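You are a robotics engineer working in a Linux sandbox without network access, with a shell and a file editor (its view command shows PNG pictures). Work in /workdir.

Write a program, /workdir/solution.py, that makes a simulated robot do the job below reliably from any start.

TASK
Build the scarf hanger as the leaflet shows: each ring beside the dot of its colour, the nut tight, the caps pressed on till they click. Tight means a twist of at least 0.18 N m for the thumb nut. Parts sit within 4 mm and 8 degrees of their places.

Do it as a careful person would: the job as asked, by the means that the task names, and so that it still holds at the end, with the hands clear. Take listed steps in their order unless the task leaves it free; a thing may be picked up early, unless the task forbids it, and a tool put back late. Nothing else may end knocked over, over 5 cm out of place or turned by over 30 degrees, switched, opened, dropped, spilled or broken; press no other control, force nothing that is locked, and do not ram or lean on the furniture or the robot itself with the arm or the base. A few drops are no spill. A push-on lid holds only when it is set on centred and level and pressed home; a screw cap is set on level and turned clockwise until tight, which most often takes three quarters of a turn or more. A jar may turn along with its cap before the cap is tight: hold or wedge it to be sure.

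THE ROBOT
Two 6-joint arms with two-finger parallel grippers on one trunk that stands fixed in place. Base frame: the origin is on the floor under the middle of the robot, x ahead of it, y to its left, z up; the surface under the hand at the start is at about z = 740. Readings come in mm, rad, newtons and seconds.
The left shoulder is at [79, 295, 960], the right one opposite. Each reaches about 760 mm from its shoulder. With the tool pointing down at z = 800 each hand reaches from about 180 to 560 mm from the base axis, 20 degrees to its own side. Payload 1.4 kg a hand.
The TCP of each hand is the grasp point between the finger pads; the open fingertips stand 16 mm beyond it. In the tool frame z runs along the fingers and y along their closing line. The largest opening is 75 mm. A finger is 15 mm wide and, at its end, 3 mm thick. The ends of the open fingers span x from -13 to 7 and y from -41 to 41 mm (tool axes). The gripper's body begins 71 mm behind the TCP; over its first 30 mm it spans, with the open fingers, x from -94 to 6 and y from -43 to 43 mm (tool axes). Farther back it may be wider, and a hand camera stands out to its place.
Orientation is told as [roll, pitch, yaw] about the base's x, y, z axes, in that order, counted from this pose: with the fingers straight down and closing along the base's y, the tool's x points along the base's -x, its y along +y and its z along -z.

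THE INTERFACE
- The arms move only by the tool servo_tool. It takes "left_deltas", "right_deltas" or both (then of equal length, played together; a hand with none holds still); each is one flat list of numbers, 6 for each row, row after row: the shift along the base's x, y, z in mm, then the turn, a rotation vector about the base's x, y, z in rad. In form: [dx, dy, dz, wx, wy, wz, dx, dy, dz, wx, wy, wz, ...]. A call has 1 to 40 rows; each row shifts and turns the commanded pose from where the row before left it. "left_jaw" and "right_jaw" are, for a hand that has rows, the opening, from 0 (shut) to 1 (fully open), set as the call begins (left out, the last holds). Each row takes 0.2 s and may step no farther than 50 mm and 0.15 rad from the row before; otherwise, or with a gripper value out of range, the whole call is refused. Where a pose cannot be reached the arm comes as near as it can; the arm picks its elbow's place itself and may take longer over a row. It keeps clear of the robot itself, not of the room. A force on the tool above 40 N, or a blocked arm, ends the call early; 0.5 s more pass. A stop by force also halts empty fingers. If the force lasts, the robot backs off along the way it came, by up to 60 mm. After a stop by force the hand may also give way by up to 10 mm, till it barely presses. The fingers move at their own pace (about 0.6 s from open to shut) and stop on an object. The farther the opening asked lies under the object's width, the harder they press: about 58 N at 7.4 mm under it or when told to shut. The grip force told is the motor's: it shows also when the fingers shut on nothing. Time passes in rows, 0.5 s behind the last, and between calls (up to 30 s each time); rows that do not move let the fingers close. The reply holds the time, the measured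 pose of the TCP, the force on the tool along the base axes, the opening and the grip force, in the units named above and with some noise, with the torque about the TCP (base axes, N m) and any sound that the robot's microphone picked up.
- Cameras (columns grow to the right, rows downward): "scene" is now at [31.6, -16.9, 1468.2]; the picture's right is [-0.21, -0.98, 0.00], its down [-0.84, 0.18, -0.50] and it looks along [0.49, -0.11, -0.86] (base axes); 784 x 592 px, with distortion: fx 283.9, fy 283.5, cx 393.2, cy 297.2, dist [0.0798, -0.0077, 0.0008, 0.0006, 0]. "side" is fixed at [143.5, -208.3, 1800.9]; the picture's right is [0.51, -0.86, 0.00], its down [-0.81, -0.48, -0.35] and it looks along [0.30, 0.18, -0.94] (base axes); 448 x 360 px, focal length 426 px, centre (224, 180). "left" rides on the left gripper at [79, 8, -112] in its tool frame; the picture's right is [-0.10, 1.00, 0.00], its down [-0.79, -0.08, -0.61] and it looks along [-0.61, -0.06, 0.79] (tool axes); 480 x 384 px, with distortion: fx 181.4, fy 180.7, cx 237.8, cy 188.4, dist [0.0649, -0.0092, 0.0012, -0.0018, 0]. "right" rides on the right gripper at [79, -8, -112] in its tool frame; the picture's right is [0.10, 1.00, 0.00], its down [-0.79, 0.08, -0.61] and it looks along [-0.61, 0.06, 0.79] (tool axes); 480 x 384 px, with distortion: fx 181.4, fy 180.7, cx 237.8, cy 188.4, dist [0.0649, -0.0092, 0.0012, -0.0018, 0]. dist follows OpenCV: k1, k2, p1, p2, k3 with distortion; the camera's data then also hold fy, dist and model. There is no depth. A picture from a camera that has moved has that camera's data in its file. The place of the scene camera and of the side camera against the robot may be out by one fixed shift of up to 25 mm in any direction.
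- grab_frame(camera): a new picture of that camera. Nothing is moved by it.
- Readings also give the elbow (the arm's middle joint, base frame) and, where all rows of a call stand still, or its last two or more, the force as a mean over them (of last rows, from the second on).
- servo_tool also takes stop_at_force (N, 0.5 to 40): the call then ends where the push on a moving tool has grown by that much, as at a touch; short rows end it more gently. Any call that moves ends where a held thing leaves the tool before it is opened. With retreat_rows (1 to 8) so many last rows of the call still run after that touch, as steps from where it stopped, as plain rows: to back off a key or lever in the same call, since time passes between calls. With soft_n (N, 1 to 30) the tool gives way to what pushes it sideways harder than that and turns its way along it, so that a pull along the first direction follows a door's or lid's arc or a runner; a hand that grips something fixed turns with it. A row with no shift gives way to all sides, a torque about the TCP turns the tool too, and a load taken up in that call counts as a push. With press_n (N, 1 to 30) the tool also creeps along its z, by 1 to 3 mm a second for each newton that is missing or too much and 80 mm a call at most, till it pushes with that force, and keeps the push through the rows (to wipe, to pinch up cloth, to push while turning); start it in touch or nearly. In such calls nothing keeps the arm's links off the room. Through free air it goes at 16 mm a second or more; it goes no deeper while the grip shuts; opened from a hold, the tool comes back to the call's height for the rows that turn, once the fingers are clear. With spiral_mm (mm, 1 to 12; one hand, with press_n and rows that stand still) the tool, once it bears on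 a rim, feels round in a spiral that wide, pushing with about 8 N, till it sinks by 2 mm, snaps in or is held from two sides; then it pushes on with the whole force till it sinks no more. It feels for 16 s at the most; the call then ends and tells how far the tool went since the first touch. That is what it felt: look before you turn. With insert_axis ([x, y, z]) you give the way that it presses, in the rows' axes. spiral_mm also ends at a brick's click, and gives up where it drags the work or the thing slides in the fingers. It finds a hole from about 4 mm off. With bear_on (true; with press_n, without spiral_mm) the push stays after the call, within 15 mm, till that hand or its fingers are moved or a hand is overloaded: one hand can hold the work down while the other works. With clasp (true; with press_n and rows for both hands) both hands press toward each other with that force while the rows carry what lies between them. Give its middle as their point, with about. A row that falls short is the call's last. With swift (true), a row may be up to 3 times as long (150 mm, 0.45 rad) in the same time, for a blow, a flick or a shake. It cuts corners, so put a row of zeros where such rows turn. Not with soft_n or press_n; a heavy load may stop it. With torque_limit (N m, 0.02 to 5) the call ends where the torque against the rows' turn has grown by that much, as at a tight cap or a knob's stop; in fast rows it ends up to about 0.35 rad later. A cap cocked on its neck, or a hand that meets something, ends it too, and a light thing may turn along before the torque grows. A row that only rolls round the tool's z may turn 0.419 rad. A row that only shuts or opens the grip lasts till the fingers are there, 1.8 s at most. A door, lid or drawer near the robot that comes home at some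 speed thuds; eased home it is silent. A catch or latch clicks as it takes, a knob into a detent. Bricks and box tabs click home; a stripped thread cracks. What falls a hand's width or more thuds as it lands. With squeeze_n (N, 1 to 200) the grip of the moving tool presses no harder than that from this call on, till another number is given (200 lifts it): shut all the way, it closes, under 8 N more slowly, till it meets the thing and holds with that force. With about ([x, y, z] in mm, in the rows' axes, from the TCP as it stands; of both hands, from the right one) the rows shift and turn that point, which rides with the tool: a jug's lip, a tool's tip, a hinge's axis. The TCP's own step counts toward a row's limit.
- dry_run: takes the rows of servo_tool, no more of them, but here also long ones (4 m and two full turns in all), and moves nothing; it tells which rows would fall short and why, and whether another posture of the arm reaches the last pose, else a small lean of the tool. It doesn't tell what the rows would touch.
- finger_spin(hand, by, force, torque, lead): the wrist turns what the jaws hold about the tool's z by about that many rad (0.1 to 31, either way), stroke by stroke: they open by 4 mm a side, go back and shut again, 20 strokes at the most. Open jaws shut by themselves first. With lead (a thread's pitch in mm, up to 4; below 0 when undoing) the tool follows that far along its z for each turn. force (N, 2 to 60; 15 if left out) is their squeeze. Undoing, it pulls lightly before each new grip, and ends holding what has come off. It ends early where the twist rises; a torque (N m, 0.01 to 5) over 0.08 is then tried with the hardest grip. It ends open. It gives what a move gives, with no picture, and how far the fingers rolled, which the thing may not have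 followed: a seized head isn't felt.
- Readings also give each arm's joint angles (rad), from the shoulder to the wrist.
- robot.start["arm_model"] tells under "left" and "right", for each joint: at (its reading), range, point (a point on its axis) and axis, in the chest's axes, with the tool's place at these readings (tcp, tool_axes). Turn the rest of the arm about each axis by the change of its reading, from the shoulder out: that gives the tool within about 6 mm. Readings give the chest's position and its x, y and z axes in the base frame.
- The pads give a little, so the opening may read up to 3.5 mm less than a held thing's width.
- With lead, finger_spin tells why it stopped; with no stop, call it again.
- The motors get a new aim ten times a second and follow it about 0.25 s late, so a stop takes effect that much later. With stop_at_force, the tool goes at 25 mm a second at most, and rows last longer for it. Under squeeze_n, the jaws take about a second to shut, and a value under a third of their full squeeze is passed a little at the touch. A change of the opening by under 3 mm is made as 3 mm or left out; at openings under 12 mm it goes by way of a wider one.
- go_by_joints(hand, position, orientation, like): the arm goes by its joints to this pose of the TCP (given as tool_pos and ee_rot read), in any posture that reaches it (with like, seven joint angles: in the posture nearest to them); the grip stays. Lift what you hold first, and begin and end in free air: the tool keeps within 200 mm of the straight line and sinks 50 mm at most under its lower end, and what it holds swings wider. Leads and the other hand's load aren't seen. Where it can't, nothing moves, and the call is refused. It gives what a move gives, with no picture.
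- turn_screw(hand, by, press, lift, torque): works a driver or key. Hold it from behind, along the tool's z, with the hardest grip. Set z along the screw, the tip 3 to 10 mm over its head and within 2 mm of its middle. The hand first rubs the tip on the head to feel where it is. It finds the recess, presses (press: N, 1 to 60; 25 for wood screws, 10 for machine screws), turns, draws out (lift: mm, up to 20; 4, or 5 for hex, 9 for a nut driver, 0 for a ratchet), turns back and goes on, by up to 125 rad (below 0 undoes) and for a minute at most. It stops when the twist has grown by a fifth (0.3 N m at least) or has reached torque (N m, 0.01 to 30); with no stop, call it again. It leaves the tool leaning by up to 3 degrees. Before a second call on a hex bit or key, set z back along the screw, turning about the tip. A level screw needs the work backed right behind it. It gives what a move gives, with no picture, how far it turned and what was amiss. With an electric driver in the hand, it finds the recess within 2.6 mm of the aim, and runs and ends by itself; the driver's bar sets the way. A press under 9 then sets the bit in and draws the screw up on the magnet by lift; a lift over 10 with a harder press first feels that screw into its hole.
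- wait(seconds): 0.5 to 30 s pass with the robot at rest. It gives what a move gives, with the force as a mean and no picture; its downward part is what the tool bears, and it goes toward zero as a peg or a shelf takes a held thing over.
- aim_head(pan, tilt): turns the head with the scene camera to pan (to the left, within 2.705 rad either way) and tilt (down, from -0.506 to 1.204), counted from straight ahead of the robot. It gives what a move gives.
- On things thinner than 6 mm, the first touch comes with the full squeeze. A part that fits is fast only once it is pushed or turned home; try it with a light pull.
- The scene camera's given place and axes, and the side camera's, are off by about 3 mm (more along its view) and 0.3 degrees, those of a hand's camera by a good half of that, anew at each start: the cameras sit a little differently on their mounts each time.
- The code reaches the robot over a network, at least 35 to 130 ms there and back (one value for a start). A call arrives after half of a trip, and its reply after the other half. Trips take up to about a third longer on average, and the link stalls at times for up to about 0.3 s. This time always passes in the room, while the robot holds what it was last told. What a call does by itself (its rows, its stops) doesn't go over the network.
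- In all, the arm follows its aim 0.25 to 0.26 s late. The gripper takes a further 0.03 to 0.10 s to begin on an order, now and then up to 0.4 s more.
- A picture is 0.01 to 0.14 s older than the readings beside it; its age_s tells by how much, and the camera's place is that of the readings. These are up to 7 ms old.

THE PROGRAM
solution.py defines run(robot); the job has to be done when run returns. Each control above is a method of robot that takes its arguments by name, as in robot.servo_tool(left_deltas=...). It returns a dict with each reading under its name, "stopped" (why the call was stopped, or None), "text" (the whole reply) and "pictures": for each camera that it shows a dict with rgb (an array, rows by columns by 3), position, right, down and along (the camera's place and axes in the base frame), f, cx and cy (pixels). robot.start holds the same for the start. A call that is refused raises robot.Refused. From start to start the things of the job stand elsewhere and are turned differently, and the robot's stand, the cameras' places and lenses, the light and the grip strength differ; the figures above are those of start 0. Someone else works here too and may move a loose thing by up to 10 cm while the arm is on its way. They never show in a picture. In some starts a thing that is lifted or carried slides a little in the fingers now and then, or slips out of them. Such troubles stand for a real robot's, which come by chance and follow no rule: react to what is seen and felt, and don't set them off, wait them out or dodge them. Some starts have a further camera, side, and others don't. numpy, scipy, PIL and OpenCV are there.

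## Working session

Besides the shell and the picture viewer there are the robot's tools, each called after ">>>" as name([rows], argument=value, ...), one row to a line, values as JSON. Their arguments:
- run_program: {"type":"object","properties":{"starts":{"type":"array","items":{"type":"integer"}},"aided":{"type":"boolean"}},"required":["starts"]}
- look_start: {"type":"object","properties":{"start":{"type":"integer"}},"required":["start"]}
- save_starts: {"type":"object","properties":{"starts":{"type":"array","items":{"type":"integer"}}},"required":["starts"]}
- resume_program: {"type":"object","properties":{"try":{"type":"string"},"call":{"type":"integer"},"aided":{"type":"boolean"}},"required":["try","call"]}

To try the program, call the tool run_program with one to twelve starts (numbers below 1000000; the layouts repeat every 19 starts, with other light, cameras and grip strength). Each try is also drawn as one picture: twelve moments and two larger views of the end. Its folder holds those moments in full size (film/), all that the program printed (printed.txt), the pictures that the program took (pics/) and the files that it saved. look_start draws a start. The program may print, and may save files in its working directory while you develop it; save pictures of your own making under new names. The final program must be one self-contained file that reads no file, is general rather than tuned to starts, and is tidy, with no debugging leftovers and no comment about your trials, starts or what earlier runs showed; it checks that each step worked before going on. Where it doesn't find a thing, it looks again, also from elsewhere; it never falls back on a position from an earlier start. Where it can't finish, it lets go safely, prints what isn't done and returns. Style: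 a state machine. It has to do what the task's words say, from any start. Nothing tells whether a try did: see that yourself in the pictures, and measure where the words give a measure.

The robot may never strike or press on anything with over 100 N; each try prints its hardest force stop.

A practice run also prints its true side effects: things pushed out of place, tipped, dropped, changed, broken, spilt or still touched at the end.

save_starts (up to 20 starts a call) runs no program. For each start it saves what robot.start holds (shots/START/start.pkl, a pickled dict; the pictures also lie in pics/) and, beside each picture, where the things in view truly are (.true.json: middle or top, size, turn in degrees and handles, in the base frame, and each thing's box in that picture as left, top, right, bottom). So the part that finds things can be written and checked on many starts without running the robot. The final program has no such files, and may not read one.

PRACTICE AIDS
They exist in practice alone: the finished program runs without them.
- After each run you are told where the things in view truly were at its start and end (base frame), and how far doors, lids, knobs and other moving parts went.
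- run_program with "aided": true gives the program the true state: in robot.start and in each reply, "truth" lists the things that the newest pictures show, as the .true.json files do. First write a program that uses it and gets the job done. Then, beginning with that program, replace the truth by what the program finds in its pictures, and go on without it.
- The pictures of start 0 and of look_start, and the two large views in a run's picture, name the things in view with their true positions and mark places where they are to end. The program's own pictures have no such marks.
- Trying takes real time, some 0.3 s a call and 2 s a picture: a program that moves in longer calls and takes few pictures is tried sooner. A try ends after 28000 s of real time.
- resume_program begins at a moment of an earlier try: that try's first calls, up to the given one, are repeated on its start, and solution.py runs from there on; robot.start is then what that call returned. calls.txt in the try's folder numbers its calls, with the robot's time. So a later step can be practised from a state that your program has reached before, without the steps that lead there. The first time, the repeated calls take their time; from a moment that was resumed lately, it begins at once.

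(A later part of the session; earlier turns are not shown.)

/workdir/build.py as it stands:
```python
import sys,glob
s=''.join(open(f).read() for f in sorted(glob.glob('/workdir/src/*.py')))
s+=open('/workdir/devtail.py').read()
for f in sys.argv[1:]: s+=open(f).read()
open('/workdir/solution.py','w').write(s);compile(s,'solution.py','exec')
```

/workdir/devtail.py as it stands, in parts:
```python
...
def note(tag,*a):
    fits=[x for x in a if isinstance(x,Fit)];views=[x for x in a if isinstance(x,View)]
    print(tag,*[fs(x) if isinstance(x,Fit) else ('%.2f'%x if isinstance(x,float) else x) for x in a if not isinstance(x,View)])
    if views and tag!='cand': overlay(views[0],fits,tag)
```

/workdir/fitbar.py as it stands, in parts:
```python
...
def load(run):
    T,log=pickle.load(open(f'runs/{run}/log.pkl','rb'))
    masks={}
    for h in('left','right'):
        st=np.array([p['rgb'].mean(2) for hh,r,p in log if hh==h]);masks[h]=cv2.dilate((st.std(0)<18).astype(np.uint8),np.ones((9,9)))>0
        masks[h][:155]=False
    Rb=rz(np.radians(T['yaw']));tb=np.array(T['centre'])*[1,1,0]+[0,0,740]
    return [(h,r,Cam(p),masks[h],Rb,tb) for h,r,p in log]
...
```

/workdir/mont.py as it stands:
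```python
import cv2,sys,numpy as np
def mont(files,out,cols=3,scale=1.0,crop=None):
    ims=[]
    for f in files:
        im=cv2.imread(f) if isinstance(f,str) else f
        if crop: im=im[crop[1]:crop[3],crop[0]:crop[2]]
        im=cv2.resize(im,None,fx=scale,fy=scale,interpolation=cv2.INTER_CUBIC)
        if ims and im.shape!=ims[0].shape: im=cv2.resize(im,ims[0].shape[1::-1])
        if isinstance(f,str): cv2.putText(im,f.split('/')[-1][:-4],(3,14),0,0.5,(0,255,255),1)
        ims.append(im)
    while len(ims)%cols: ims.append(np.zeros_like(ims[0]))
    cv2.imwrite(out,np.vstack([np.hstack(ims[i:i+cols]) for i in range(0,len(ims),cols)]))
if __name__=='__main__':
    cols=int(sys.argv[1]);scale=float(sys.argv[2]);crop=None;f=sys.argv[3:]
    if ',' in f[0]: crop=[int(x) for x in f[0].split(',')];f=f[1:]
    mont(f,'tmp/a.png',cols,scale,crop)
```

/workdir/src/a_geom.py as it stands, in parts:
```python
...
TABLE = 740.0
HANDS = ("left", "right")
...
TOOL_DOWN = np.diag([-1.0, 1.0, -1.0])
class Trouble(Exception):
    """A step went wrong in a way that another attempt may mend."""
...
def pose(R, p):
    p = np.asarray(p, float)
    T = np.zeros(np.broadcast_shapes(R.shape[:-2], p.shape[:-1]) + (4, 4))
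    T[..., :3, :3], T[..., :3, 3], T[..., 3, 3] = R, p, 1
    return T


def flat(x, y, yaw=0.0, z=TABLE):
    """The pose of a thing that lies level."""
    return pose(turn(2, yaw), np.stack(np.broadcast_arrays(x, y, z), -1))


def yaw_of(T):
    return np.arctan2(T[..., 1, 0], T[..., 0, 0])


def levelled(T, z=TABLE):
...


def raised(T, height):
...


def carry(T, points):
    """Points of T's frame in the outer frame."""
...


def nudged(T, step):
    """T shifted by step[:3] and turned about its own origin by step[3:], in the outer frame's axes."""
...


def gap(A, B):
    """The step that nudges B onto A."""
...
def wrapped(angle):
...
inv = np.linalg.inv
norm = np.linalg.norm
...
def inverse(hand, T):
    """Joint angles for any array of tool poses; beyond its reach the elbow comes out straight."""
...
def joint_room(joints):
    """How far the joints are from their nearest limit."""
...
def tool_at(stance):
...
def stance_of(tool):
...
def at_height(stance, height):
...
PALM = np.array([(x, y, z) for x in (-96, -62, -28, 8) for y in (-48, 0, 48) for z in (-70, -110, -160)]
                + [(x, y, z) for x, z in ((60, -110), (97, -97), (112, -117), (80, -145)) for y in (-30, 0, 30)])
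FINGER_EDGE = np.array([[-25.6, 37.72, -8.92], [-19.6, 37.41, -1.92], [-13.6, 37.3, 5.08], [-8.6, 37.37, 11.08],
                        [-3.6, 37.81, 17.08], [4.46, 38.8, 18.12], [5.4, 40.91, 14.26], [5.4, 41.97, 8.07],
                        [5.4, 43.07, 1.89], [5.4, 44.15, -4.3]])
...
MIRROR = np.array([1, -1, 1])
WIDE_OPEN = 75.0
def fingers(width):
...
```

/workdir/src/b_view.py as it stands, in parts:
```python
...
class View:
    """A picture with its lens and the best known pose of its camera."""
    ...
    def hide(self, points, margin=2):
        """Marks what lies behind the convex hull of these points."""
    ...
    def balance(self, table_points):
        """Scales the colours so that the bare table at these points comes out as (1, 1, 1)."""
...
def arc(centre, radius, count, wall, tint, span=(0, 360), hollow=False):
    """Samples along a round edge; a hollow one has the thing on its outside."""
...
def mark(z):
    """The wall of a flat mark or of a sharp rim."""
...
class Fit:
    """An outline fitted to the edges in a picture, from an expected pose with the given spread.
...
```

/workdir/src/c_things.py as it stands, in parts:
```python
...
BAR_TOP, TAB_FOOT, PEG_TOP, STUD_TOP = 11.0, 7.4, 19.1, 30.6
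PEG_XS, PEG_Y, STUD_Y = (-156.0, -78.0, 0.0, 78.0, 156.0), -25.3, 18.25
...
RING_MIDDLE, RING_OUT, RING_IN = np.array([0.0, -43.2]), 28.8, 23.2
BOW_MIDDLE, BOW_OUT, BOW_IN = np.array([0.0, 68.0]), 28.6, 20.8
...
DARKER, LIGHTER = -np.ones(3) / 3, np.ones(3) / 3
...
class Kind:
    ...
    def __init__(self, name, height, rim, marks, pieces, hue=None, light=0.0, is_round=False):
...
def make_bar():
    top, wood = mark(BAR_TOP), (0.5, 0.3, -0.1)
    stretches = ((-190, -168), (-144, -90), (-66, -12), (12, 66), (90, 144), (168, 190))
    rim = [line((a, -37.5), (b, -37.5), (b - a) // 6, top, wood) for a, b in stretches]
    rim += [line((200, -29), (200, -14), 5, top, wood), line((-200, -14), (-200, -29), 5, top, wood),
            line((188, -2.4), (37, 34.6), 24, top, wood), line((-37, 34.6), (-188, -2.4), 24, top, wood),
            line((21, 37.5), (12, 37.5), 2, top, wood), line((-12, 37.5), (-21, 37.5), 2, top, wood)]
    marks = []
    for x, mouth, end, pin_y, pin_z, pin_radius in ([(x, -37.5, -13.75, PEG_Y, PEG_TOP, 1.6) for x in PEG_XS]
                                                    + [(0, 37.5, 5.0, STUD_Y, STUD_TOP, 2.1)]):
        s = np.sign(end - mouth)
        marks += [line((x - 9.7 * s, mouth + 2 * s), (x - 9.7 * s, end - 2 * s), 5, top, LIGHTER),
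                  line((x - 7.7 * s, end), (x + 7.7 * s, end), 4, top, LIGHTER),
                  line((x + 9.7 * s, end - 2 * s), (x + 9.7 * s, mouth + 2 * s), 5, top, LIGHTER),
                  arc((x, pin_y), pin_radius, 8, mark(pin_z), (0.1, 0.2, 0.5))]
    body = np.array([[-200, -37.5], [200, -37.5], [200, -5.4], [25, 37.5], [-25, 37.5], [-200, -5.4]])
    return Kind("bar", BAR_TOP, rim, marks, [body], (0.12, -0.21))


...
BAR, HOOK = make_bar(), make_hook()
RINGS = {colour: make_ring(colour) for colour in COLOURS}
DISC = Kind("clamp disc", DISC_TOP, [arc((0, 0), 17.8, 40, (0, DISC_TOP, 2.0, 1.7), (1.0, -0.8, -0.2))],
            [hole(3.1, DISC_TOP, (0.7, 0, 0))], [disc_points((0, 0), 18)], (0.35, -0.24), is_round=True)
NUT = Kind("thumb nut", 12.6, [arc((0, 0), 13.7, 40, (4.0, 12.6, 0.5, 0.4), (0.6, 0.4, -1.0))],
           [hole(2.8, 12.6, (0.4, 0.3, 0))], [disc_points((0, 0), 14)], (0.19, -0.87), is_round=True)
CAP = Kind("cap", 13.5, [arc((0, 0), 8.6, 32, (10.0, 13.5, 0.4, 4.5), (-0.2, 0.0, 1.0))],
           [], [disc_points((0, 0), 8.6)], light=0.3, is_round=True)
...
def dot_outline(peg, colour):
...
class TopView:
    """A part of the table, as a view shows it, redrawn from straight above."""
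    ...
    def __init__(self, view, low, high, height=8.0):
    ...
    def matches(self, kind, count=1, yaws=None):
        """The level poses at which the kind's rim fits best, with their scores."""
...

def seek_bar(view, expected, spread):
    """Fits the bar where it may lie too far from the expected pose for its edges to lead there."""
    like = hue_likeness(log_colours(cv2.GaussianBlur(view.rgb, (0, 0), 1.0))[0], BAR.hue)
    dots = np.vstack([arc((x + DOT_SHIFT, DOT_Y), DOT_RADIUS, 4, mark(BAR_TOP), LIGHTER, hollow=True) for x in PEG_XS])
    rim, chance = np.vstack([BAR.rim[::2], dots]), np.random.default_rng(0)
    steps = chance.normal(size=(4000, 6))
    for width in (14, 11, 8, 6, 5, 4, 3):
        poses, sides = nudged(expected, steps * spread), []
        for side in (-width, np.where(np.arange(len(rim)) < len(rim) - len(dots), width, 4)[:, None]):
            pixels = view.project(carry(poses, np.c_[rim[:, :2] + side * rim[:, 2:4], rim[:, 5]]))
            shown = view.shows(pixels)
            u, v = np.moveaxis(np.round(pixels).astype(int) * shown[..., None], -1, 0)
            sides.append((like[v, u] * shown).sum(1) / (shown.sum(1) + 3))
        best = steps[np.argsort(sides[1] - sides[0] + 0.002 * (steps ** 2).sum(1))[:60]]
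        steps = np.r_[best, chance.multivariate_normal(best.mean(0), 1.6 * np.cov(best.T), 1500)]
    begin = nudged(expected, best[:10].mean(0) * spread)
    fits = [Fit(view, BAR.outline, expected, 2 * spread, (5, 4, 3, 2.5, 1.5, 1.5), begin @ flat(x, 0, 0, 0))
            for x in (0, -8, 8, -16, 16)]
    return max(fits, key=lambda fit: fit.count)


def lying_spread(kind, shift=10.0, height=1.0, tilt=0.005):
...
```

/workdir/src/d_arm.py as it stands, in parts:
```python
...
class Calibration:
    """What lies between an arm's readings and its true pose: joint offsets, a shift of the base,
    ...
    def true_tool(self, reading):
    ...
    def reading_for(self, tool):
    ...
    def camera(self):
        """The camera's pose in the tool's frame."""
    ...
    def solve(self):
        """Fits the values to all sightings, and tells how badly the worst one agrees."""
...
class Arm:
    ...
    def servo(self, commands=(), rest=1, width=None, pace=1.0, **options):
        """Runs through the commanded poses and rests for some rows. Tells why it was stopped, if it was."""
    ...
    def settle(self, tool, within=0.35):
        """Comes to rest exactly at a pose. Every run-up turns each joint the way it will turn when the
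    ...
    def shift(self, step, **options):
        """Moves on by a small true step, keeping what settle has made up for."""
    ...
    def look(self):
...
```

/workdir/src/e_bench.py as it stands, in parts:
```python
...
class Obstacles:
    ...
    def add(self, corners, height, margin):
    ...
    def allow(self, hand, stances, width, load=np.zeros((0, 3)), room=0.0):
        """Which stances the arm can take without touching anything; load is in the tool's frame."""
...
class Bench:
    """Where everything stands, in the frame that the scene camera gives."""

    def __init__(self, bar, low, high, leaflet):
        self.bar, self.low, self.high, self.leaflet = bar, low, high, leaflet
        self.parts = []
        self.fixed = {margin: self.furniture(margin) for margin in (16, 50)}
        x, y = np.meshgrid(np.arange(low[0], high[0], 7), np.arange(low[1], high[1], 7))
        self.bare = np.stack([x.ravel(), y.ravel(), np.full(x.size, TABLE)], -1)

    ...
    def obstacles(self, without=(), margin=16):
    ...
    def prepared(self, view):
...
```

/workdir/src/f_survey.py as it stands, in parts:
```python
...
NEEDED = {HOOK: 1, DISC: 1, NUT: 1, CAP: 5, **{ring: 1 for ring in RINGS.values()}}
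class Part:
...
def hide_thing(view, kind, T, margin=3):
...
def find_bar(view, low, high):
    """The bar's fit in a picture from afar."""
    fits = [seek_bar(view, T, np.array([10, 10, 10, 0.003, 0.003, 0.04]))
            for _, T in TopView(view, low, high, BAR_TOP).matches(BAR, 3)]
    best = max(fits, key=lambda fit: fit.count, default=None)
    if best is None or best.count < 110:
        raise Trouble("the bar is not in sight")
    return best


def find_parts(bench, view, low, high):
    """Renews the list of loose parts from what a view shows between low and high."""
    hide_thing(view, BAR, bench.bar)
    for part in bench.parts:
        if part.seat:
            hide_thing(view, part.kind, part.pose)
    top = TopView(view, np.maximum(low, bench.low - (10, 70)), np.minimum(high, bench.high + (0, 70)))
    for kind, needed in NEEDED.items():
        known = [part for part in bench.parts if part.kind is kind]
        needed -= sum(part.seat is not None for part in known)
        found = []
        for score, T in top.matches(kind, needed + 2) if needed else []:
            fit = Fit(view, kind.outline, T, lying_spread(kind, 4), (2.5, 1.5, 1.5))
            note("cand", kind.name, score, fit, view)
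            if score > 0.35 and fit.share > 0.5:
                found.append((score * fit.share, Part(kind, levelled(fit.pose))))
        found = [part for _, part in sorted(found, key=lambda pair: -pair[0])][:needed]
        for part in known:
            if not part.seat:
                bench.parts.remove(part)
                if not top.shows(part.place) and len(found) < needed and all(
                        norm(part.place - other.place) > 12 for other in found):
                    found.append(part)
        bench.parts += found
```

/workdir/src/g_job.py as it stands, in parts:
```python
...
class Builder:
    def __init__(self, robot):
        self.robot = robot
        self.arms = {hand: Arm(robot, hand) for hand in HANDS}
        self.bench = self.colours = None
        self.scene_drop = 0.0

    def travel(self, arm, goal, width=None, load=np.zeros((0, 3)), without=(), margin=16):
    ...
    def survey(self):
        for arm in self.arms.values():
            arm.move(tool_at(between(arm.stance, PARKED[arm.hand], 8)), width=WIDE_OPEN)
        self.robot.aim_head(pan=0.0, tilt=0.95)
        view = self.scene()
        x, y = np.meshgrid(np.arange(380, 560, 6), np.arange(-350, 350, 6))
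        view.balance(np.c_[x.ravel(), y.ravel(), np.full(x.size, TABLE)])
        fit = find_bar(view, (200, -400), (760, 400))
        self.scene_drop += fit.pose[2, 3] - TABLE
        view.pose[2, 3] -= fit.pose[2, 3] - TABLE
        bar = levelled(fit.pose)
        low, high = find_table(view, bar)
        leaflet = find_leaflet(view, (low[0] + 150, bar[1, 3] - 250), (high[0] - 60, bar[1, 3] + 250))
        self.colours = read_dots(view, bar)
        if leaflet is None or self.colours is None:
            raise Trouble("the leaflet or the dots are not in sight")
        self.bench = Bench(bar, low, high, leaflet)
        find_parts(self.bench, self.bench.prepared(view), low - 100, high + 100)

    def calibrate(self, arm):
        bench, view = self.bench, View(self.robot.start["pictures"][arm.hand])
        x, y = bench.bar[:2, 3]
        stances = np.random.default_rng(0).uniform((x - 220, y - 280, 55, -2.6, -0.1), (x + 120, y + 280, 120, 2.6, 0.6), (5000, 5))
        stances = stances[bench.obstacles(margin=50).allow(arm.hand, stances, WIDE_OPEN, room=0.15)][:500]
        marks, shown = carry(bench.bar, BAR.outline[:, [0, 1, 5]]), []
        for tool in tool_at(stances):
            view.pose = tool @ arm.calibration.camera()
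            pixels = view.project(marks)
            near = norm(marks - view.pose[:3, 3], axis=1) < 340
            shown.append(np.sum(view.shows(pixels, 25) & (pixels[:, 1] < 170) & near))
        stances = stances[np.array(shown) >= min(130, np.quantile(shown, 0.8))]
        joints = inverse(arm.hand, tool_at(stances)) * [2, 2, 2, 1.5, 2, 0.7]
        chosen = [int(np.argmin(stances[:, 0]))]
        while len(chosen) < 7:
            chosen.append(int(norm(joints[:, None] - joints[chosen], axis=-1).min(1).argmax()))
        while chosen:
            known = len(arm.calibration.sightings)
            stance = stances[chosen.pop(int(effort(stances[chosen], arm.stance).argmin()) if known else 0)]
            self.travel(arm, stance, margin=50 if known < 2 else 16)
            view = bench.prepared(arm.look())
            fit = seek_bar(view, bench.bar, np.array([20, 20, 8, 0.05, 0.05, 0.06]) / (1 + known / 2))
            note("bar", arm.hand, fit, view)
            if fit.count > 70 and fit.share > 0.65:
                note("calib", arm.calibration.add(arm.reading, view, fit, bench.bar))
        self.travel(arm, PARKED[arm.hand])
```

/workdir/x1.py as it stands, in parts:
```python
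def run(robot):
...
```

```bash
cd /workdir; head -42 runs/006_start0/printed.txt; ls runs/006_start0 runs/006_start0/pics; cat runs/006_start0/calls.txt | head -12; python3 mont.py 3 0.55 runs/006_start0/o00[1-3]*png runs/006_start0/o00[5-7]*png runs/006_start0/o01[0-2]*png
```

```text
/workdir/runs/006_start0 True
cand hook 0.62 n89/0.67 p[529.91 300.16 739.92] r[ -0.06  -0.05 -10.51] sw-0.09
cand hook 0.24 n44/0.33 p[562.14 379.98 739.87] r[  0.    -0.05 167.37] sw-0.03
cand hook 0.18 n31/0.23 p[ 366.58 -439.89  740.05] r[  0.02  -0.   146.67] sw-0.27
cand clamp disc 0.90 n24/0.44 p[640.35 315.73 740.11] r[-0.  0.  0.] sw-0.42
cand clamp disc 0.37 n13/0.24 p[ 651.8  -343.29  739.78] r[0.03 0.03 0.  ] sw-0.14
cand clamp disc 0.29 n8/0.15 p[ 608.3  -306.87  740.34] r[0.   0.01 0.  ] sw-0.12
cand thumb nut 0.44 n18/0.86 p[661.14 224.44 740.11] r[ 0.    0.01 -0.  ] sw-0.10
cand thumb nut 0.29 n5/0.09 p[657.76 240.47 739.83] r[ 0.  0. -0.] sw-0.06
cand thumb nut 0.16 n12/0.22 p[ 650.1  -336.24  740.19] r[0.   0.01 0.  ] sw0.14
cand cap 0.98 n15/0.47 p[419.3  259.05 739.93] r[ 0. -0. -0.] sw-0.23
cand cap 0.98 n23/0.72 p[384.13 332.56 739.87] r[ 0.01 -0.01 -0.  ] sw-0.27
cand cap 0.95 n23/0.72 p[385.27 214.15 739.92] r[ 0.01  0.   -0.  ] sw-0.27
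cand cap 0.95 n24/0.75 p[444.89 218.7  739.91] r[ 0.01 -0.   -0.  ] sw-0.24
cand cap 0.93 n19/0.59 p[371.38 257.07 739.94] r[ 0.  0. -0.] sw-0.21
cand cap 0.44 n14/0.44 p[ 687.69 -527.67  739.75] r[-0.01 -0.    0.  ] sw0.11
cand cap 0.44 n10/0.31 p[545.09 371.85 740.41] r[-0.  0. -0.] sw0.18
cand pink ring 0.68 n78/0.67 p[ 577.46 -443.41  739.77] r[  -0.16    0.08 -108.47] sw0.15
cand pink ring 0.57 n51/0.44 p[ 572.   -454.52  739.95] r[  -0.12    0.09 -124.98] sw0.22
cand pink ring 0.50 n50/0.43 p[ 579.45 -431.04  739.98] r[ -0.09   0.14 -91.71] sw0.18
cand orange ring 0.58 n72/0.62 p[ 653.45 -345.12  739.91] r[  -0.25   -0.08 -137.82] sw0.29
cand orange ring 0.47 n41/0.35 p[ 667.76 -319.81  740.26] r[ -0.04   0.   -98.79] sw0.44
cand orange ring 0.37 n40/0.34 p[ 663.1  -292.81  740.22] r[ -0.07   0.03 -61.89] sw0.46
cand green ring 0.81 n99/0.85 p[ 364.36 -382.65  739.68] r[ -0.13  -0.1  174.02] sw0.09
cand green ring 0.64 n64/0.55 p[ 376.74 -382.57  739.67] r[  -0.06   -0.07 -169.41] sw0.18
cand green ring 0.40 n68/0.59 p[ 352.15 -379.58  740.  ] r[ -0.02  -0.13 157.38] sw0.12
cand blue ring 0.80 n103/0.89 p[ 408.99 -501.13  739.68] r[  -0.24    0.01 -160.72] sw0.04
cand blue ring 0.64 n64/0.55 p[ 422.73 -493.37  740.1 ] r[  -0.03    0.01 -139.62] sw0.04
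cand blue ring 0.62 n78/0.67 p[ 396.97 -503.55  740.02] r[  -0.1    -0.03 -176.99] sw0.06
cand purple ring 0.75 n95/0.82 p[ 545.93 -308.55  739.72] r[ -0.1    0.13 -72.21] sw0.11
cand purple ring 0.59 n56/0.48 p[ 547.48 -327.96  740.01] r[ -0.09   0.07 -98.42] sw0.20
cand purple ring 0.55 n65/0.56 p[ 540.7  -297.57  739.95] r[ -0.01   0.12 -56.09] sw0.18
t 6.061447620391846
[ 312.34 -518.18] [707.34 421.82] ['pink', 'orange', 'green', 'blue', 'purple'] -8.573525296028151 [439.34 -60.18] [('hook', array([537.8 , 342.63])), ('thumb nut', array([661.14, 224.44])), ('cap', array([444.89, 218.7 ])), ('cap', array([384.13, 332.56])), ('cap', array([385.27, 214.15])), ('cap', array([371.38, 257.07])), ('pink ring', array([ 548.08, -433.59])), ('orange ring', array([ 632.65, -322.16])), ('green ring', array([ 367.59, -351.85])), ('blue ring', array([ 398.76, -471.89])), ('purple ring', array([ 516.44, -318.01]))]
bar left n137/0.79 p[416.54 -78.07 745.97] r[ -0.35  -2.99 -90.78] sw-0.02
calib 0.05
bar left n134/0.68 p[439.59 -59.3  740.85] r[  0.19  -0.06 -91.65] sw-0.02
calib 0.73
bar left n144/0.88 p[441.15 -58.15 737.2 ] r[ -0.09  -0.02 -91.72] sw-0.01
calib 2.87
bar left n164/0.90 p[438.46 -60.79 738.4 ] r[ -0.01  -0.17 -91.75] sw-0.00
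calib 3.37
runs/006_start0:
calls.txt
film
film.png
o001_bar.png
o002_bar.png
o003_bar.png
o004_bar.png
o005_bar.png
o006_bar.png
o007_bar.png
o008_bar.png
o009_bar.png
o010_bar.png
o011_bar.png
o012_bar.png
o013_bar.png
o014_bar.png
pics
printed.txt
solution.py
state.pkl

runs/006_start0/pics:
000_left.json
000_left.png
000_right.json
000_right.png
000_scene.json
000_scene.png
000_side.json
000_side.png
005_scene.json
005_scene.png
008_left.json
008_left.png
010_left.json
010_left.png
013_left.json
013_left.png
015_left.json
015_left.png
018_left.json
018_left.png
020_left.json
020_left.png
023_left.json
023_left.png
028_right.json
028_right.png
030_right.json
030_right.png
033_right.json
033_right.png
035_right.json
035_right.png
038_right.json
038_right.png
040_right.json
040_right.png
043_right.json
043_right.png
1 2.4 s servo_tool
2 4.8 s servo_tool
3 5.9 s aim_head
4 6.0 s grab_frame
5 15.2 s servo_tool
6 15.3 s grab_frame
7 17.9 s servo_tool
8 17.9 s grab_frame
9 21.6 s servo_tool
10 21.6 s grab_frame
11 24.3 s servo_tool
12 24.4 s grab_frame
```

View /workdir/tmp/a.png

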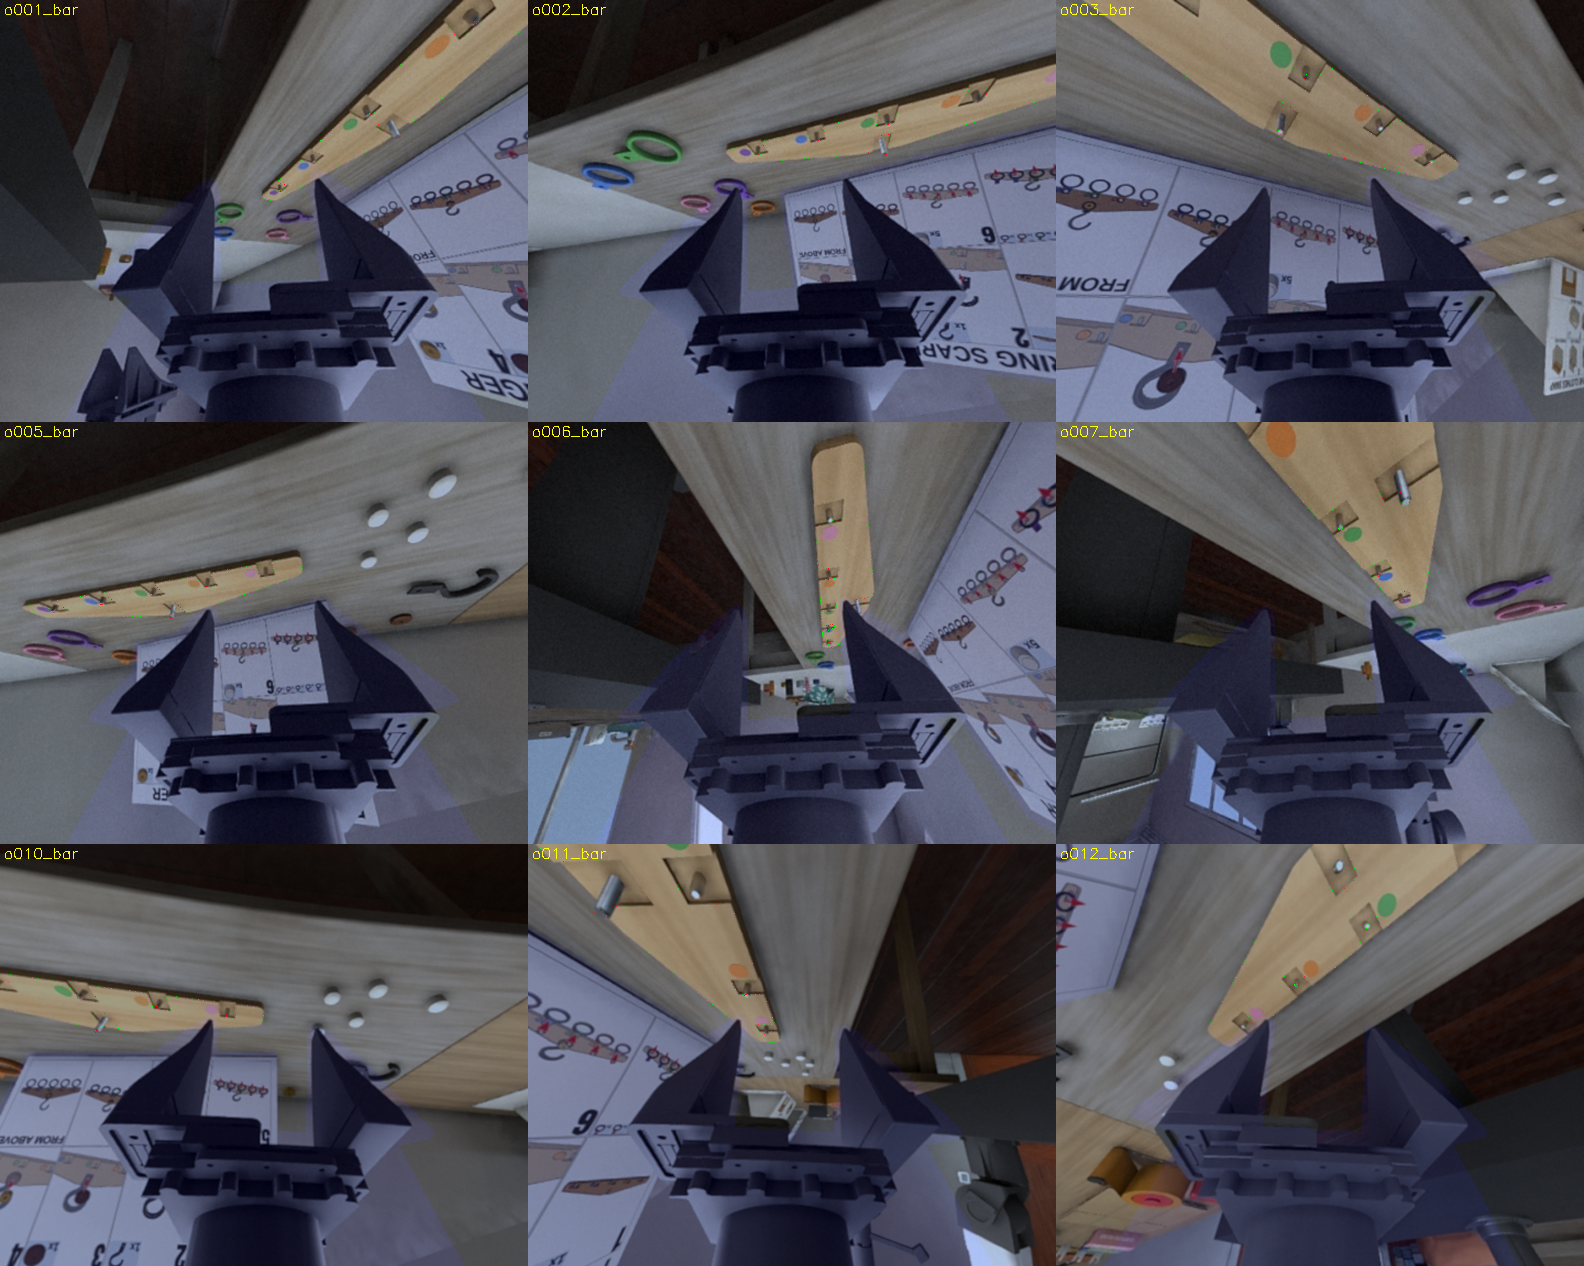

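```bash
cd /workdir; cat > t_cal.py <<'E'
import glob,sys
for f in sorted(glob.glob('src/*.py')): exec(open(f).read())
import pickle
np.set_printoptions(precision=2,suppress=True,linewidth=190)
S=pickle.load(open(sys.argv[1],'rb'))
for h in HANDS:
    c=Calibration(h,None);c.__dict__.update(S['cal'][h]);c.solve();print(h,c.values/c.SPREAD)
    for rd,seen,bar,w,fs,fp in c.sightings:
        cam=c.true_tool(rd)@c.camera();g=gap(cam@seen,bar);gc=gap(cam,bar@inv(seen))
        edge=carry(inv(c.camera()),np.vstack([FINGER_EDGE,FINGER_EDGE*MIRROR]));fm=(fs*edge).sum(1)-fp
        print(stance_of(rd).round(1),np.degrees(inverse(h,rd)).round(),'cam',gc[:3],np.degrees(gc[3:]),'chi %.1f'%norm(w@g),'fing %.2f'%np.median(np.abs(fm)))
E
python3 t_cal.py runs/006_start0/state.pkl
```

```text
left [-0.12 -2.3   0.55  0.85  0.28 -0.66  1.27  0.05  0.09  3.05  2.62 -1.13 -0.15 -1.65  0.75  1.17  0.79  0.74]
[ 287.1 -113.8  115.    -1.     0.5] [-62.  30.   3. -62.   3.   5.] cam [0.9  0.02 1.6 ] [-0.05  0.31 -0.11] chi 3.3 fing 0.05
[ 315.6 -166.7  121.6   -0.2    0.6] [-66.  44. -21. -48.  24.  49.] cam [ 0.87 -0.15  1.99] [ 0.02  0.42 -0.01] chi 2.6 fing 0.17
[435.2 -42.4  90.3   0.7   0.3] [-43.  54. -36. -25.  17.  81.] cam [2.91 0.56 0.75] [-0.03  0.76  0.05] chi 4.5 fing 0.14
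[338.1 -16.2 123.    1.1   0. ] [-44.  31.  -2. -30.   2. 106.] cam [1.31 0.65 0.96] [-0.21  0.3  -0.01] chi 2.2 fing 0.32
[338.7  93.3 113.   -0.1   0.5] [-39.   6.  36. -68.  12.  29.] cam [-1.6  -0.38  0.26] [ 0.14 -0.1   0.33] chi 4.4 fing 0.30
[366.   84.8  99.1  -1.7   0.5] [-28.  19.  22. -55. -26. -64.] cam [ 1.24  0.78 -0.31] [-0.04  0.52  0.04] chi 2.8 fing 0.00
[370.6 -74.7  79.4  -2.1   0.6] [-43.  46. -16. -39. -33. -78.] cam [ 0.66 -1.44 -0.59] [ 0.03  0.39 -0.18] chi 5.3 fing 0.00
right [ 0.25 -0.18  0.5  -1.02 -0.11  0.8   0.33  0.25  0.65  0.53 -0.35 -0.53 -1.01  0.36 -0.39  0.86  0.84  0.45]
[295.7 -77.5  85.1  -0.    0.6] [ 51.   7.  42. -70. -25. -49.] cam [-0.19 -0.63  0.35] [ 0.21 -0.08 -0.  ] chi 3.3 fing 0.19
[369.8 -53.3  81.5  -0.9   0.3] [ 41.  34.   2. -34. -19. -92.] cam [ 2.28 -1.11  1.12] [ 0.15  0.56 -0.11] chi 5.0 fing 0.28
[362.7   4.   50.1   1.3   0.6] [ 40.  30.  20. -76.  20.  31.] cam [1.14 0.64 0.84] [ 0.14  0.65 -0.  ] chi 5.5 fing 0.09
[382.   -4.1  86.3   2.3   0. ] [ 48.  44. -15. -27.   1.  86.] cam [-3.68  0.96  1.11] [-0.15 -0.97  0.28] chi 4.3 fing 0.00
[ 401.  -218.8  113.5    1.7    0.5] [  6.  23.  12. -33.  27.  89.] cam [ 2.42 -0.9  -1.08] [ 0.16  0.79 -0.1 ] chi 2.8 fing 0.00
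[ 372.8 -281.4   90.6   -0.     0.5] [  3.   3.  45. -74.  -1.  -4.] cam [0.64 0.32 0.84] [-0.13  0.3   0.07] chi 3.4 fing 0.20
```

```bash
cd /workdir; python3 - <<'E'
import cv2,numpy as np
a=cv2.imread('runs/006_start0/o005_bar.png')[200:400,20:600];b=cv2.imread('runs/006_start0/o010_bar.png')[180:380,0:580];c=cv2.imread('runs/006_start0/o003_bar.png')[60:340,200:780]
cv2.imwrite('tmp/a.png',cv2.resize(np.vstack([a,b,c]),None,fx=2,fy=2,interpolation=cv2.INTER_NEAREST))
E
```

```text
(no output)
```

View /workdir/tmp/a.png

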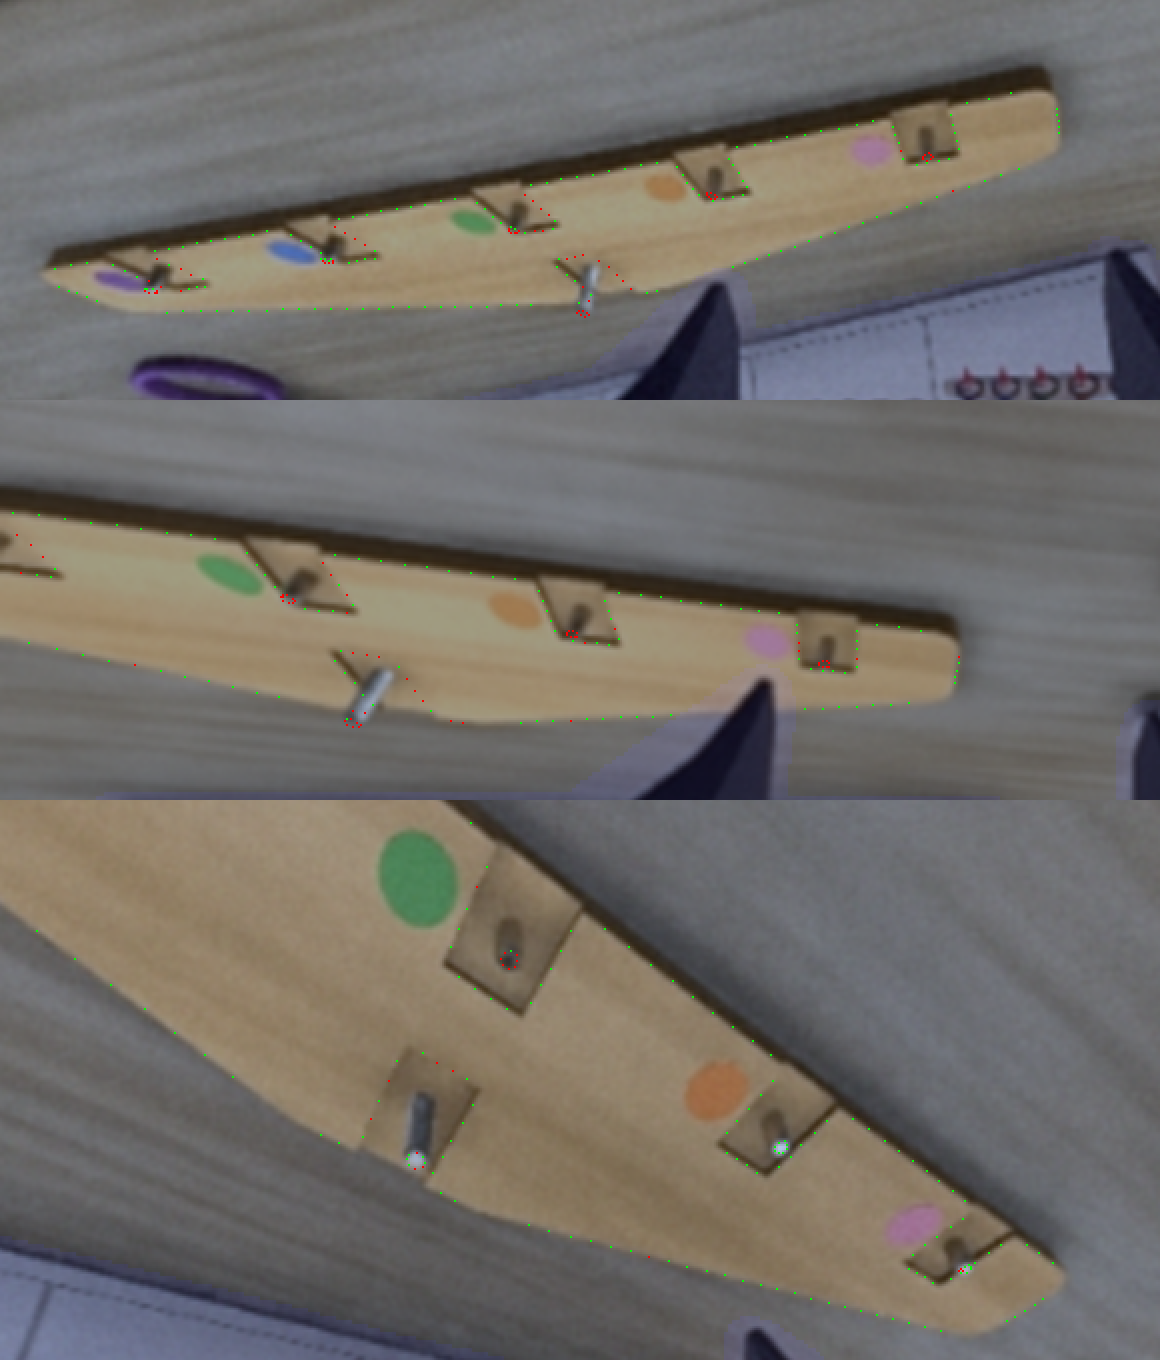

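```bash
cd /workdir; python3 - <<'E'
s=open('src/c_things.py').read()
s=s.replace('''    for x, mouth, end, pin_y, pin_z, pin_radius in ([(x, -37.5, -13.75, PEG_Y, PEG_TOP, 1.6) for x in PEG_XS]
                                                    + [(0, 37.5, 5.0, STUD_Y, STUD_TOP, 2.1)]):
''','''    for x, mouth, end in [(x, -37.5, -13.75) for x in PEG_XS] + [(0, 37.5, 5.0)]:
''').replace('''5, top, LIGHTER),
                  arc((x, pin_y), pin_radius, 8, mark(pin_z), (0.1, 0.2, 0.5))]''','''5, top, LIGHTER)]''')
s=s.replace('''def seek_bar(view, expected, spread):''','''def seek_bar(view, outline, expected, spread):''').replace("Fit(view, BAR.outline, expected, 2 * spread","Fit(view, outline, expected, 2 * spread")
open('src/c_things.py','w').write(s)
s=open('src/f_survey.py').read()
s=s.replace("seek_bar(view, T,","seek_bar(view, BAR.outline, T,").replace("best.count < 110","best.count < 90")
s=s.replace("if score > 0.35 and fit.share > 0.5:","if score > (0.7 if kind is CAP else 0.38):").replace("score * fit.share","score + fit.share / 2")
s=s.replace('''            note("cand", kind.name, score, fit, view)\n''','')
open('src/f_survey.py','w').write(s)
s=open('src/e_bench.py').read()
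s=s.replace('''    def __init__(self, bar, low, high, leaflet):
        self.bar, self.low, self.high, self.leaflet = bar, low, high, leaflet
''','''    def __init__(self, bar, colours, low, high, leaflet):
        self.bar, self.colours, self.low, self.high, self.leaflet = bar, colours, low, high, leaflet
        self.bar_outline = np.vstack([BAR.outline] + [dot_outline(*dot) for dot in enumerate(colours)])
''')
open('src/e_bench.py','w').write(s)
s=open('src/g_job.py').read()
s=s.replace("self.bench = self.colours = None","self.bench = None").replace("self.colours = read_dots","colours = read_dots").replace("self.colours is None","colours is None").replace("Bench(bar, low","Bench(bar, colours, low")
s=s.replace("seek_bar(view, bench.bar,","seek_bar(view, bench.bar_outline, bench.bar,").replace("2.6, 0.6), (5000","2.6, 0.45), (5000").replace("< 340","< 300").replace("min(130,","min(110,").replace("fit.count > 70 and fit.share > 0.65","fit.count > 90 and fit.share > 0.65")
open('src/g_job.py','w').write(s)
E
cat > t_cal2.py <<'E'
import glob,sys
for f in sorted(glob.glob('src/*.py')): exec(open(f).read())
import pickle
np.set_printoptions(precision=2,suppress=True,linewidth=190)
def tool(d,h): return pose(Rotation.from_euler('xyz',d[h+'_ee_rot']).as_matrix()@TOOL_DOWN,d[h+'_tool_pos'])
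OUT=np.vstack([BAR.outline]+[dot_outline(*d) for d in enumerate(['pink','orange','green','blue','purple'])])
rng=np.random.default_rng(0);ALL=[]
for run in('004_start10','004_start14'):
    T,log=pickle.load(open(f'runs/{run}/log.pkl','rb'));bar=flat(*T['centre'][:2],np.radians(T['yaw']));d=pickle.load(open(f'shots/{run[9:]}/start.pkl','rb'))
    for h in HANDS:
        c=Calibration(h,inv(tool(d,h))@View(d['pictures'][h]).pose);V=[]
        for hh,r,p in log:
            if hh!=h: continue
            v=View(p);t=c.true_tool(tool(r,h));v.pose=t@c.camera()
            for f in fingers(75): v.hide(carry(t,f[:-1]+(0,0,2)),3)
            v.hide(carry(t,PALM[:36]))
            X,Y=np.meshgrid(np.arange(-90,200,8),np.arange(-400,400,8));v.balance(np.stack([X+bar[0,3],Y+bar[1,3],0*X+TABLE],-1).reshape(-1,3))
            f=seek_bar(v,OUT,bar,np.array([20,20,8,.05,.05,.06])/(1+len(c.sightings)/2))
            if f.count>90: c.add(tool(r,h),v,f,bar);V.append((v,tool(r,h),f))
        G=np.array([gap(c.true_tool(rd)@c.camera()@seen,bar) for rd,seen,*_ in c.sightings]);G=np.c_[G[:,:3]@bar[:3,:3],np.degrees(G[:,3:]@bar[:3,:3])]
        print(run,h,len(V),c.values/c.SPREAD,'\n  mean',G.mean(0),'sd',G.std(0),'chi',np.median([norm(s[3]@gap(c.true_tool(s[0])@c.camera()@s[1],bar)) for s in c.sightings]).round(1))
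        sg=1 if h=='left' else -1
        far=tool_at(np.array([[600,sg*330,2,0,.35],[330,sg*380,2,0,0],[480,sg*250,2,1.2,0],[650,sg*200,2,0,.6],[bar[0,3],bar[1,3],20,-sg*.7,.1]]));rd=c.reading_for(far);E=[]
        for k in range(15):
            c2=Calibration(h,c.mount);c2.sightings=[c.sightings[i] for i in rng.choice(len(V),7,replace=False)];c2.solve();E.append(gap(c2.true_tool(rd),far))
        E=np.array(E);print('  z rms',np.sqrt((E[...,2]**2).mean(0)),'tilt rms',np.degrees(np.sqrt((E[...,3:5]**2).sum(-1).mean(0))))
        for v,rd,f in V: v.pose=c.true_tool(rd)@c.camera();ALL.append((v,bar))
pickle.dump([(v.__dict__,b) for v,b in ALL],open('tmp/allviews.pkl','wb'))
E
python3 t_cal2.py
```

```text
004_start10 left 26 [ 0.97 -1.37  0.74 -0.71 -1.2  -1.12 -0.17  0.09  0.2   1.84 -0.94  0.44  0.1  -0.46  0.69 -0.28 -0.74  0.26] 
  mean [-0.02 -0.01  0.01 -0.1   0.02 -0.  ] sd [0.47 0.67 0.28 0.29 0.08 0.1 ] chi 2.9
  z rms [0.66 0.57 0.45 0.91 0.4 ] tilt rms [0.18 0.16 0.15 0.23 0.15]
004_start10 right 28 [ 0.7  -1.24  0.32 -0.29 -0.99 -0.06 -0.02  0.2   0.35  2.85 -0.4   0.59  1.12 -1.47  0.42 -0.75  1.28 -0.22] 
  mean [ 0.01 -0.   -0.05 -0.14 -0.   -0.01] sd [0.63 0.51 0.52 0.28 0.14 0.14] chi 3.3
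  z rms [0.85 0.5  0.33 1.3  0.25] tilt rms [0.27 0.17 0.2  0.32 0.18]
004_start14 left 27 [-0.37 -2.3   1.69  0.25  0.61 -0.45  0.31 -0.18 -0.    2.03 -1.52  0.69  1.17  0.06  0.47  0.09 -1.48  1.11] 
  mean [-0.03 -0.02  0.   -0.13  0.01  0.  ] sd [0.71 0.55 0.36 0.22 0.11 0.1 ] chi 3.2
  z rms [0.38 0.9  0.42 0.7  0.22] tilt rms [0.21 0.21 0.19 0.25 0.18]
004_start14 right 28 [-1.12 -1.59  0.44  1.06  0.93  0.25  0.58 -0.07 -0.17  2.42 -1.36  0.95  0.02  0.04 -0.06  0.48  0.32 -1.01] 
  mean [ 0.01 -0.03 -0.03 -0.19  0.02 -0.  ] sd [0.85 0.52 0.33 0.26 0.1  0.11] chi 3.2
  z rms [0.57 0.65 0.28 0.85 0.41] tilt rms [0.23 0.21 0.21 0.32 0.21]
```

```bash
cd /workdir; git init -q 2>/dev/null; mv src/g_job.py src/h_job.py; cat > src/g_plan.py <<'E'


# ---------------------------------------------------------------- planning

PITCHES = np.radians([0, 8, 16, 24, 32, 40, 47])
GRIP_HEIGHT, LOOK_HEIGHT = 2.0, 30.0


def grasps_round(middle, radius, width, degrees):
    """Grasps as (x, y, tool yaw, width) that close toward the middle of a circle, both ways round."""
    return [(*(middle + radius * np.array([np.cos(a), np.sin(a)])), a + side, width)
            for a in np.radians(degrees) for side in (-np.pi / 2, np.pi / 2)]


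RING_GRASPS = np.array(grasps_round(RING_MIDDLE, 0, 2 * RING_OUT, range(-48, 49, 12))
                       + grasps_round(RING_MIDDLE, (RING_OUT + RING_IN) / 2, RING_OUT - RING_IN, range(-210, 31, 15)))
GRASPS = {HOOK: np.array(grasps_round(BOW_MIDDLE, (BOW_OUT + BOW_IN) / 2, BOW_OUT - BOW_IN, range(-10, 171, 12))),
          **{ring: RING_GRASPS for ring in RINGS.values()},
          **{kind: np.array(grasps_round(np.zeros(2), 0, width, range(0, 180, 12)))
             for kind, width in ((DISC, 36), (NUT, 28), (CAP, 17))}}


def opening(width):
    return np.minimum(width + 16, WIDE_OPEN)


def grasp_stances(poses, grasps, pitches):
    """Stances by pose, grasp and pitch."""
    stances = np.zeros(poses.shape[:-2] + (len(grasps), len(pitches), 5))
    stances[..., :3] = carry(poses, np.c_[grasps[:, :2], np.full(len(grasps), GRIP_HEIGHT - TABLE)])[..., None, :]
    stances[..., 3] = wrapped(yaw_of(poses)[..., None] + grasps[:, 2])[..., None]
    stances[..., 4] = pitches
    return stances


def handling_costs(hand, kind, poses, obstacles):
    """How awkward it is to take or set down a part, by pose, grasp and pitch."""
    grasps = GRASPS[kind]
    stances = grasp_stances(poses, grasps, PITCHES)
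    allowed = np.zeros(stances.shape[:-1], bool)
    for width in set(grasps[:, 3]):
        some = stances[:, grasps[:, 3] == width]
        allowed[:, grasps[:, 3] == width] = obstacles.allow(hand, some, opening(width), room=0.06)
    above = stances[allowed] + (0, 0, LOOK_HEIGHT, 0, 0)
    allowed[allowed] = obstacles.allow(hand, above, 60, room=0.03)
    room = joint_room(inverse(hand, tool_at(stances)))
    return np.where(allowed, (PITCHES / 0.8) ** 2 + np.maximum(0.35 - room, 0), np.inf)
E
python3 - <<'E'
s=open('/workdir/src/h_job.py').read()
s+='''
    def locate(self, view, part, reach=50):
        """Fits a loose part in a close view, near where it was last seen."""
        top = TopView(view, part.place - reach - 60, part.place + reach + 60)
        fits = [Fit(view, part.kind.outline, T, lying_spread(part.kind, 6, 1.5), (5, 3, 2, 1.5, 1.5))
                for score, T in top.matches(part.kind, 3) if score > 0.3]
        fits = [fit for fit in fits if fit.share > 0.55]
        if not fits:
            raise Trouble(f"the {part.kind.name} is not where it was")
        return max(fits, key=lambda fit: fit.share - norm(fit.pose[:2, 3] - part.pose[:2, 3]) / 100)

    def pick(self, arm, part, grasp, pitch):
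        stance = grasp_stances(part.pose, grasp[None], [pitch])[0, 0]
        self.travel(arm, at_height(stance, LOOK_HEIGHT), width=opening(grasp[3]))
        view = self.bench.prepared(arm.look())
        fit = self.locate(view, part)
        note("pick", part.kind.name, fit, view, fit.pose[:2, 3] - part.pose[:2, 3])
        lying = levelled(fit.pose, fit.pose[2, 3])
        if part.kind.is_round:
            lying[:3, :3] = part.pose[:3, :3]
        part.pose = levelled(lying)
        stance = grasp_stances(lying, grasp[None], [pitch])[0, 0]
        arm.settle(tool_at(stance + (0, 0, 15, 0, 0)), within=0.6)
        note("above", gap(arm.tool, tool_at(stance + (0, 0, 15, 0, 0))))
        arm.shift([0, 0, -15, 0, 0, 0], pace=0.2)
        note("down", gap(arm.tool, tool_at(stance)))
        arm.servo(width=0, rest=4)
        note("shut", gap(arm.tool, tool_at(stance)), arm.width, arm.reply[arm.hand + "_grip_force"])
        grip = inv(arm.tool) @ lying
        grip[1, 3] -= carry(grip, [[*grasp[:2], 0]])[0, 1]
        grip = self.check_grip(arm, part, grip, self.bench.prepared(arm.look()))
        arm.shift([0, 0, 36, 0, 0, 0], pace=0.3)
        return self.check_grip(arm, part, grip, self.bench.prepared(arm.look()))

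    def check_grip(self, arm, part, grip, view):
        spread = [1.5, 1.5, 0.3] + ([0.005, 0.005, 1e-4] if part.kind.is_round else [0.03, 0.03, 0.05])
        fit = Fit(view, part.kind.outline, arm.tool @ grip, spread, (4, 3, 2, 1.5, 1.5))
        g = gap(inv(arm.tool) @ fit.pose, grip)
        note("grip", fit, view, g[:3], np.degrees(g[3:]), arm.width)
        return inv(arm.tool) @ fit.pose

    def fit_bar(self, view, hidden):
        shown = view.hidden.copy()
        for kind, T in hidden:
            hide_thing(view, kind, T, 2)
        fit = Fit(view, self.bench.bar_outline, self.bench.bar, [4, 4, 1.5, 0.005, 0.005, 0.02])
        note("bar", fit, view)
        view.hidden = shown
        return fit

    def offer(self, arm, part, grip, seat, lift, stance):
        """Brings a held part exactly over its seat."""
        load = carry(grip, np.c_[part.kind.rim[::4, :2], np.zeros(len(part.kind.rim[::4]))])
        self.travel(arm, stance + (0, 0, lift + 12, 0, 0), load=load, without=[part])
        arm.settle(tool_at(stance + (0, 0, lift + 3, 0, 0)), within=0.8)
        view = self.bench.prepared(arm.look())
        grip = self.check_grip(arm, part, grip, view)
        fit = self.fit_bar(view, [(part.kind, arm.tool @ grip)] + [(p.kind, p.pose) for p in self.bench.parts if p is not part])
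        self.bench.bar = levelled(fit.pose)
        goal, held = fit.pose @ seat, arm.tool @ grip
        if part.kind.is_round:
            tool = nudged(arm.tool, np.r_[goal[:3, 3] - held[:3, 3], 0, 0, 0])
        else:
            tool = levelled(goal, goal[2, 3]) @ inv(grip)
        note("correct", gap(raised(tool, lift + 3), arm.tool))
        arm.settle(raised(tool, lift + 3))
        note("over", gap(arm.tool, raised(tool, lift + 3)))
        return grip, tool
'''
open('/workdir/src/h_job.py','w').write(s)
s=open('/workdir/devtail.py').read()
s+='''
KINDS={k.name:k for k in NEEDED}
def save_state(b,name='state.pkl',**extra):
    pickle.dump(dict(bench=(b.bench.bar,b.bench.colours,b.bench.low,b.bench.high,b.bench.leaflet),parts=[(p.kind.name,p.pose,p.seat) for p in b.bench.parts],drop=b.scene_drop,cal={h:a.calibration.__dict__ for h,a in b.arms.items()},cmd={h:a.command for h,a in b.arms.items()},extra=extra),open(name,'wb'))
def load_state(robot,name):
    S=pickle.load(open(name,'rb'));robot.start.setdefault('pictures',{})
    for h in HANDS: robot.start['pictures'][h]=pickle.load(open('/workdir/shots/0/start.pkl','rb'))['pictures'][h]
    b=Builder(robot);b.bench=Bench(*S['bench']);b.scene_drop=S['drop'];b.extra=S['extra']
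    for n,T,seat in S['parts']: p=Part(KINDS[n],T);p.seat=seat;b.bench.parts.append(p)
    for h,a in b.arms.items(): a.calibration.__dict__.update(S['cal'][h]);a.command=S['cmd'][h]
    return b
def tr(a,name):
    return [(t['centre'],t.get('yaw')) for t in a.reply.get('truth',[]) if t['name']==name]
'''
open('/workdir/devtail.py','w').write(s)
E
cat > x1.py <<'E'
def run(robot):
    b=Builder(robot);b.survey()
    print(b.bench.low,b.bench.high,b.bench.colours,b.scene_drop,b.bench.bar[:2,3],[(p.kind.name,p.place) for p in b.bench.parts])
    for a in b.arms.values():
        b.calibrate(a);print(a.hand,a.calibration.values/a.calibration.SPREAD)
    save_state(b)
E
python3 build.py x1.py
```

```text
(no output)
```

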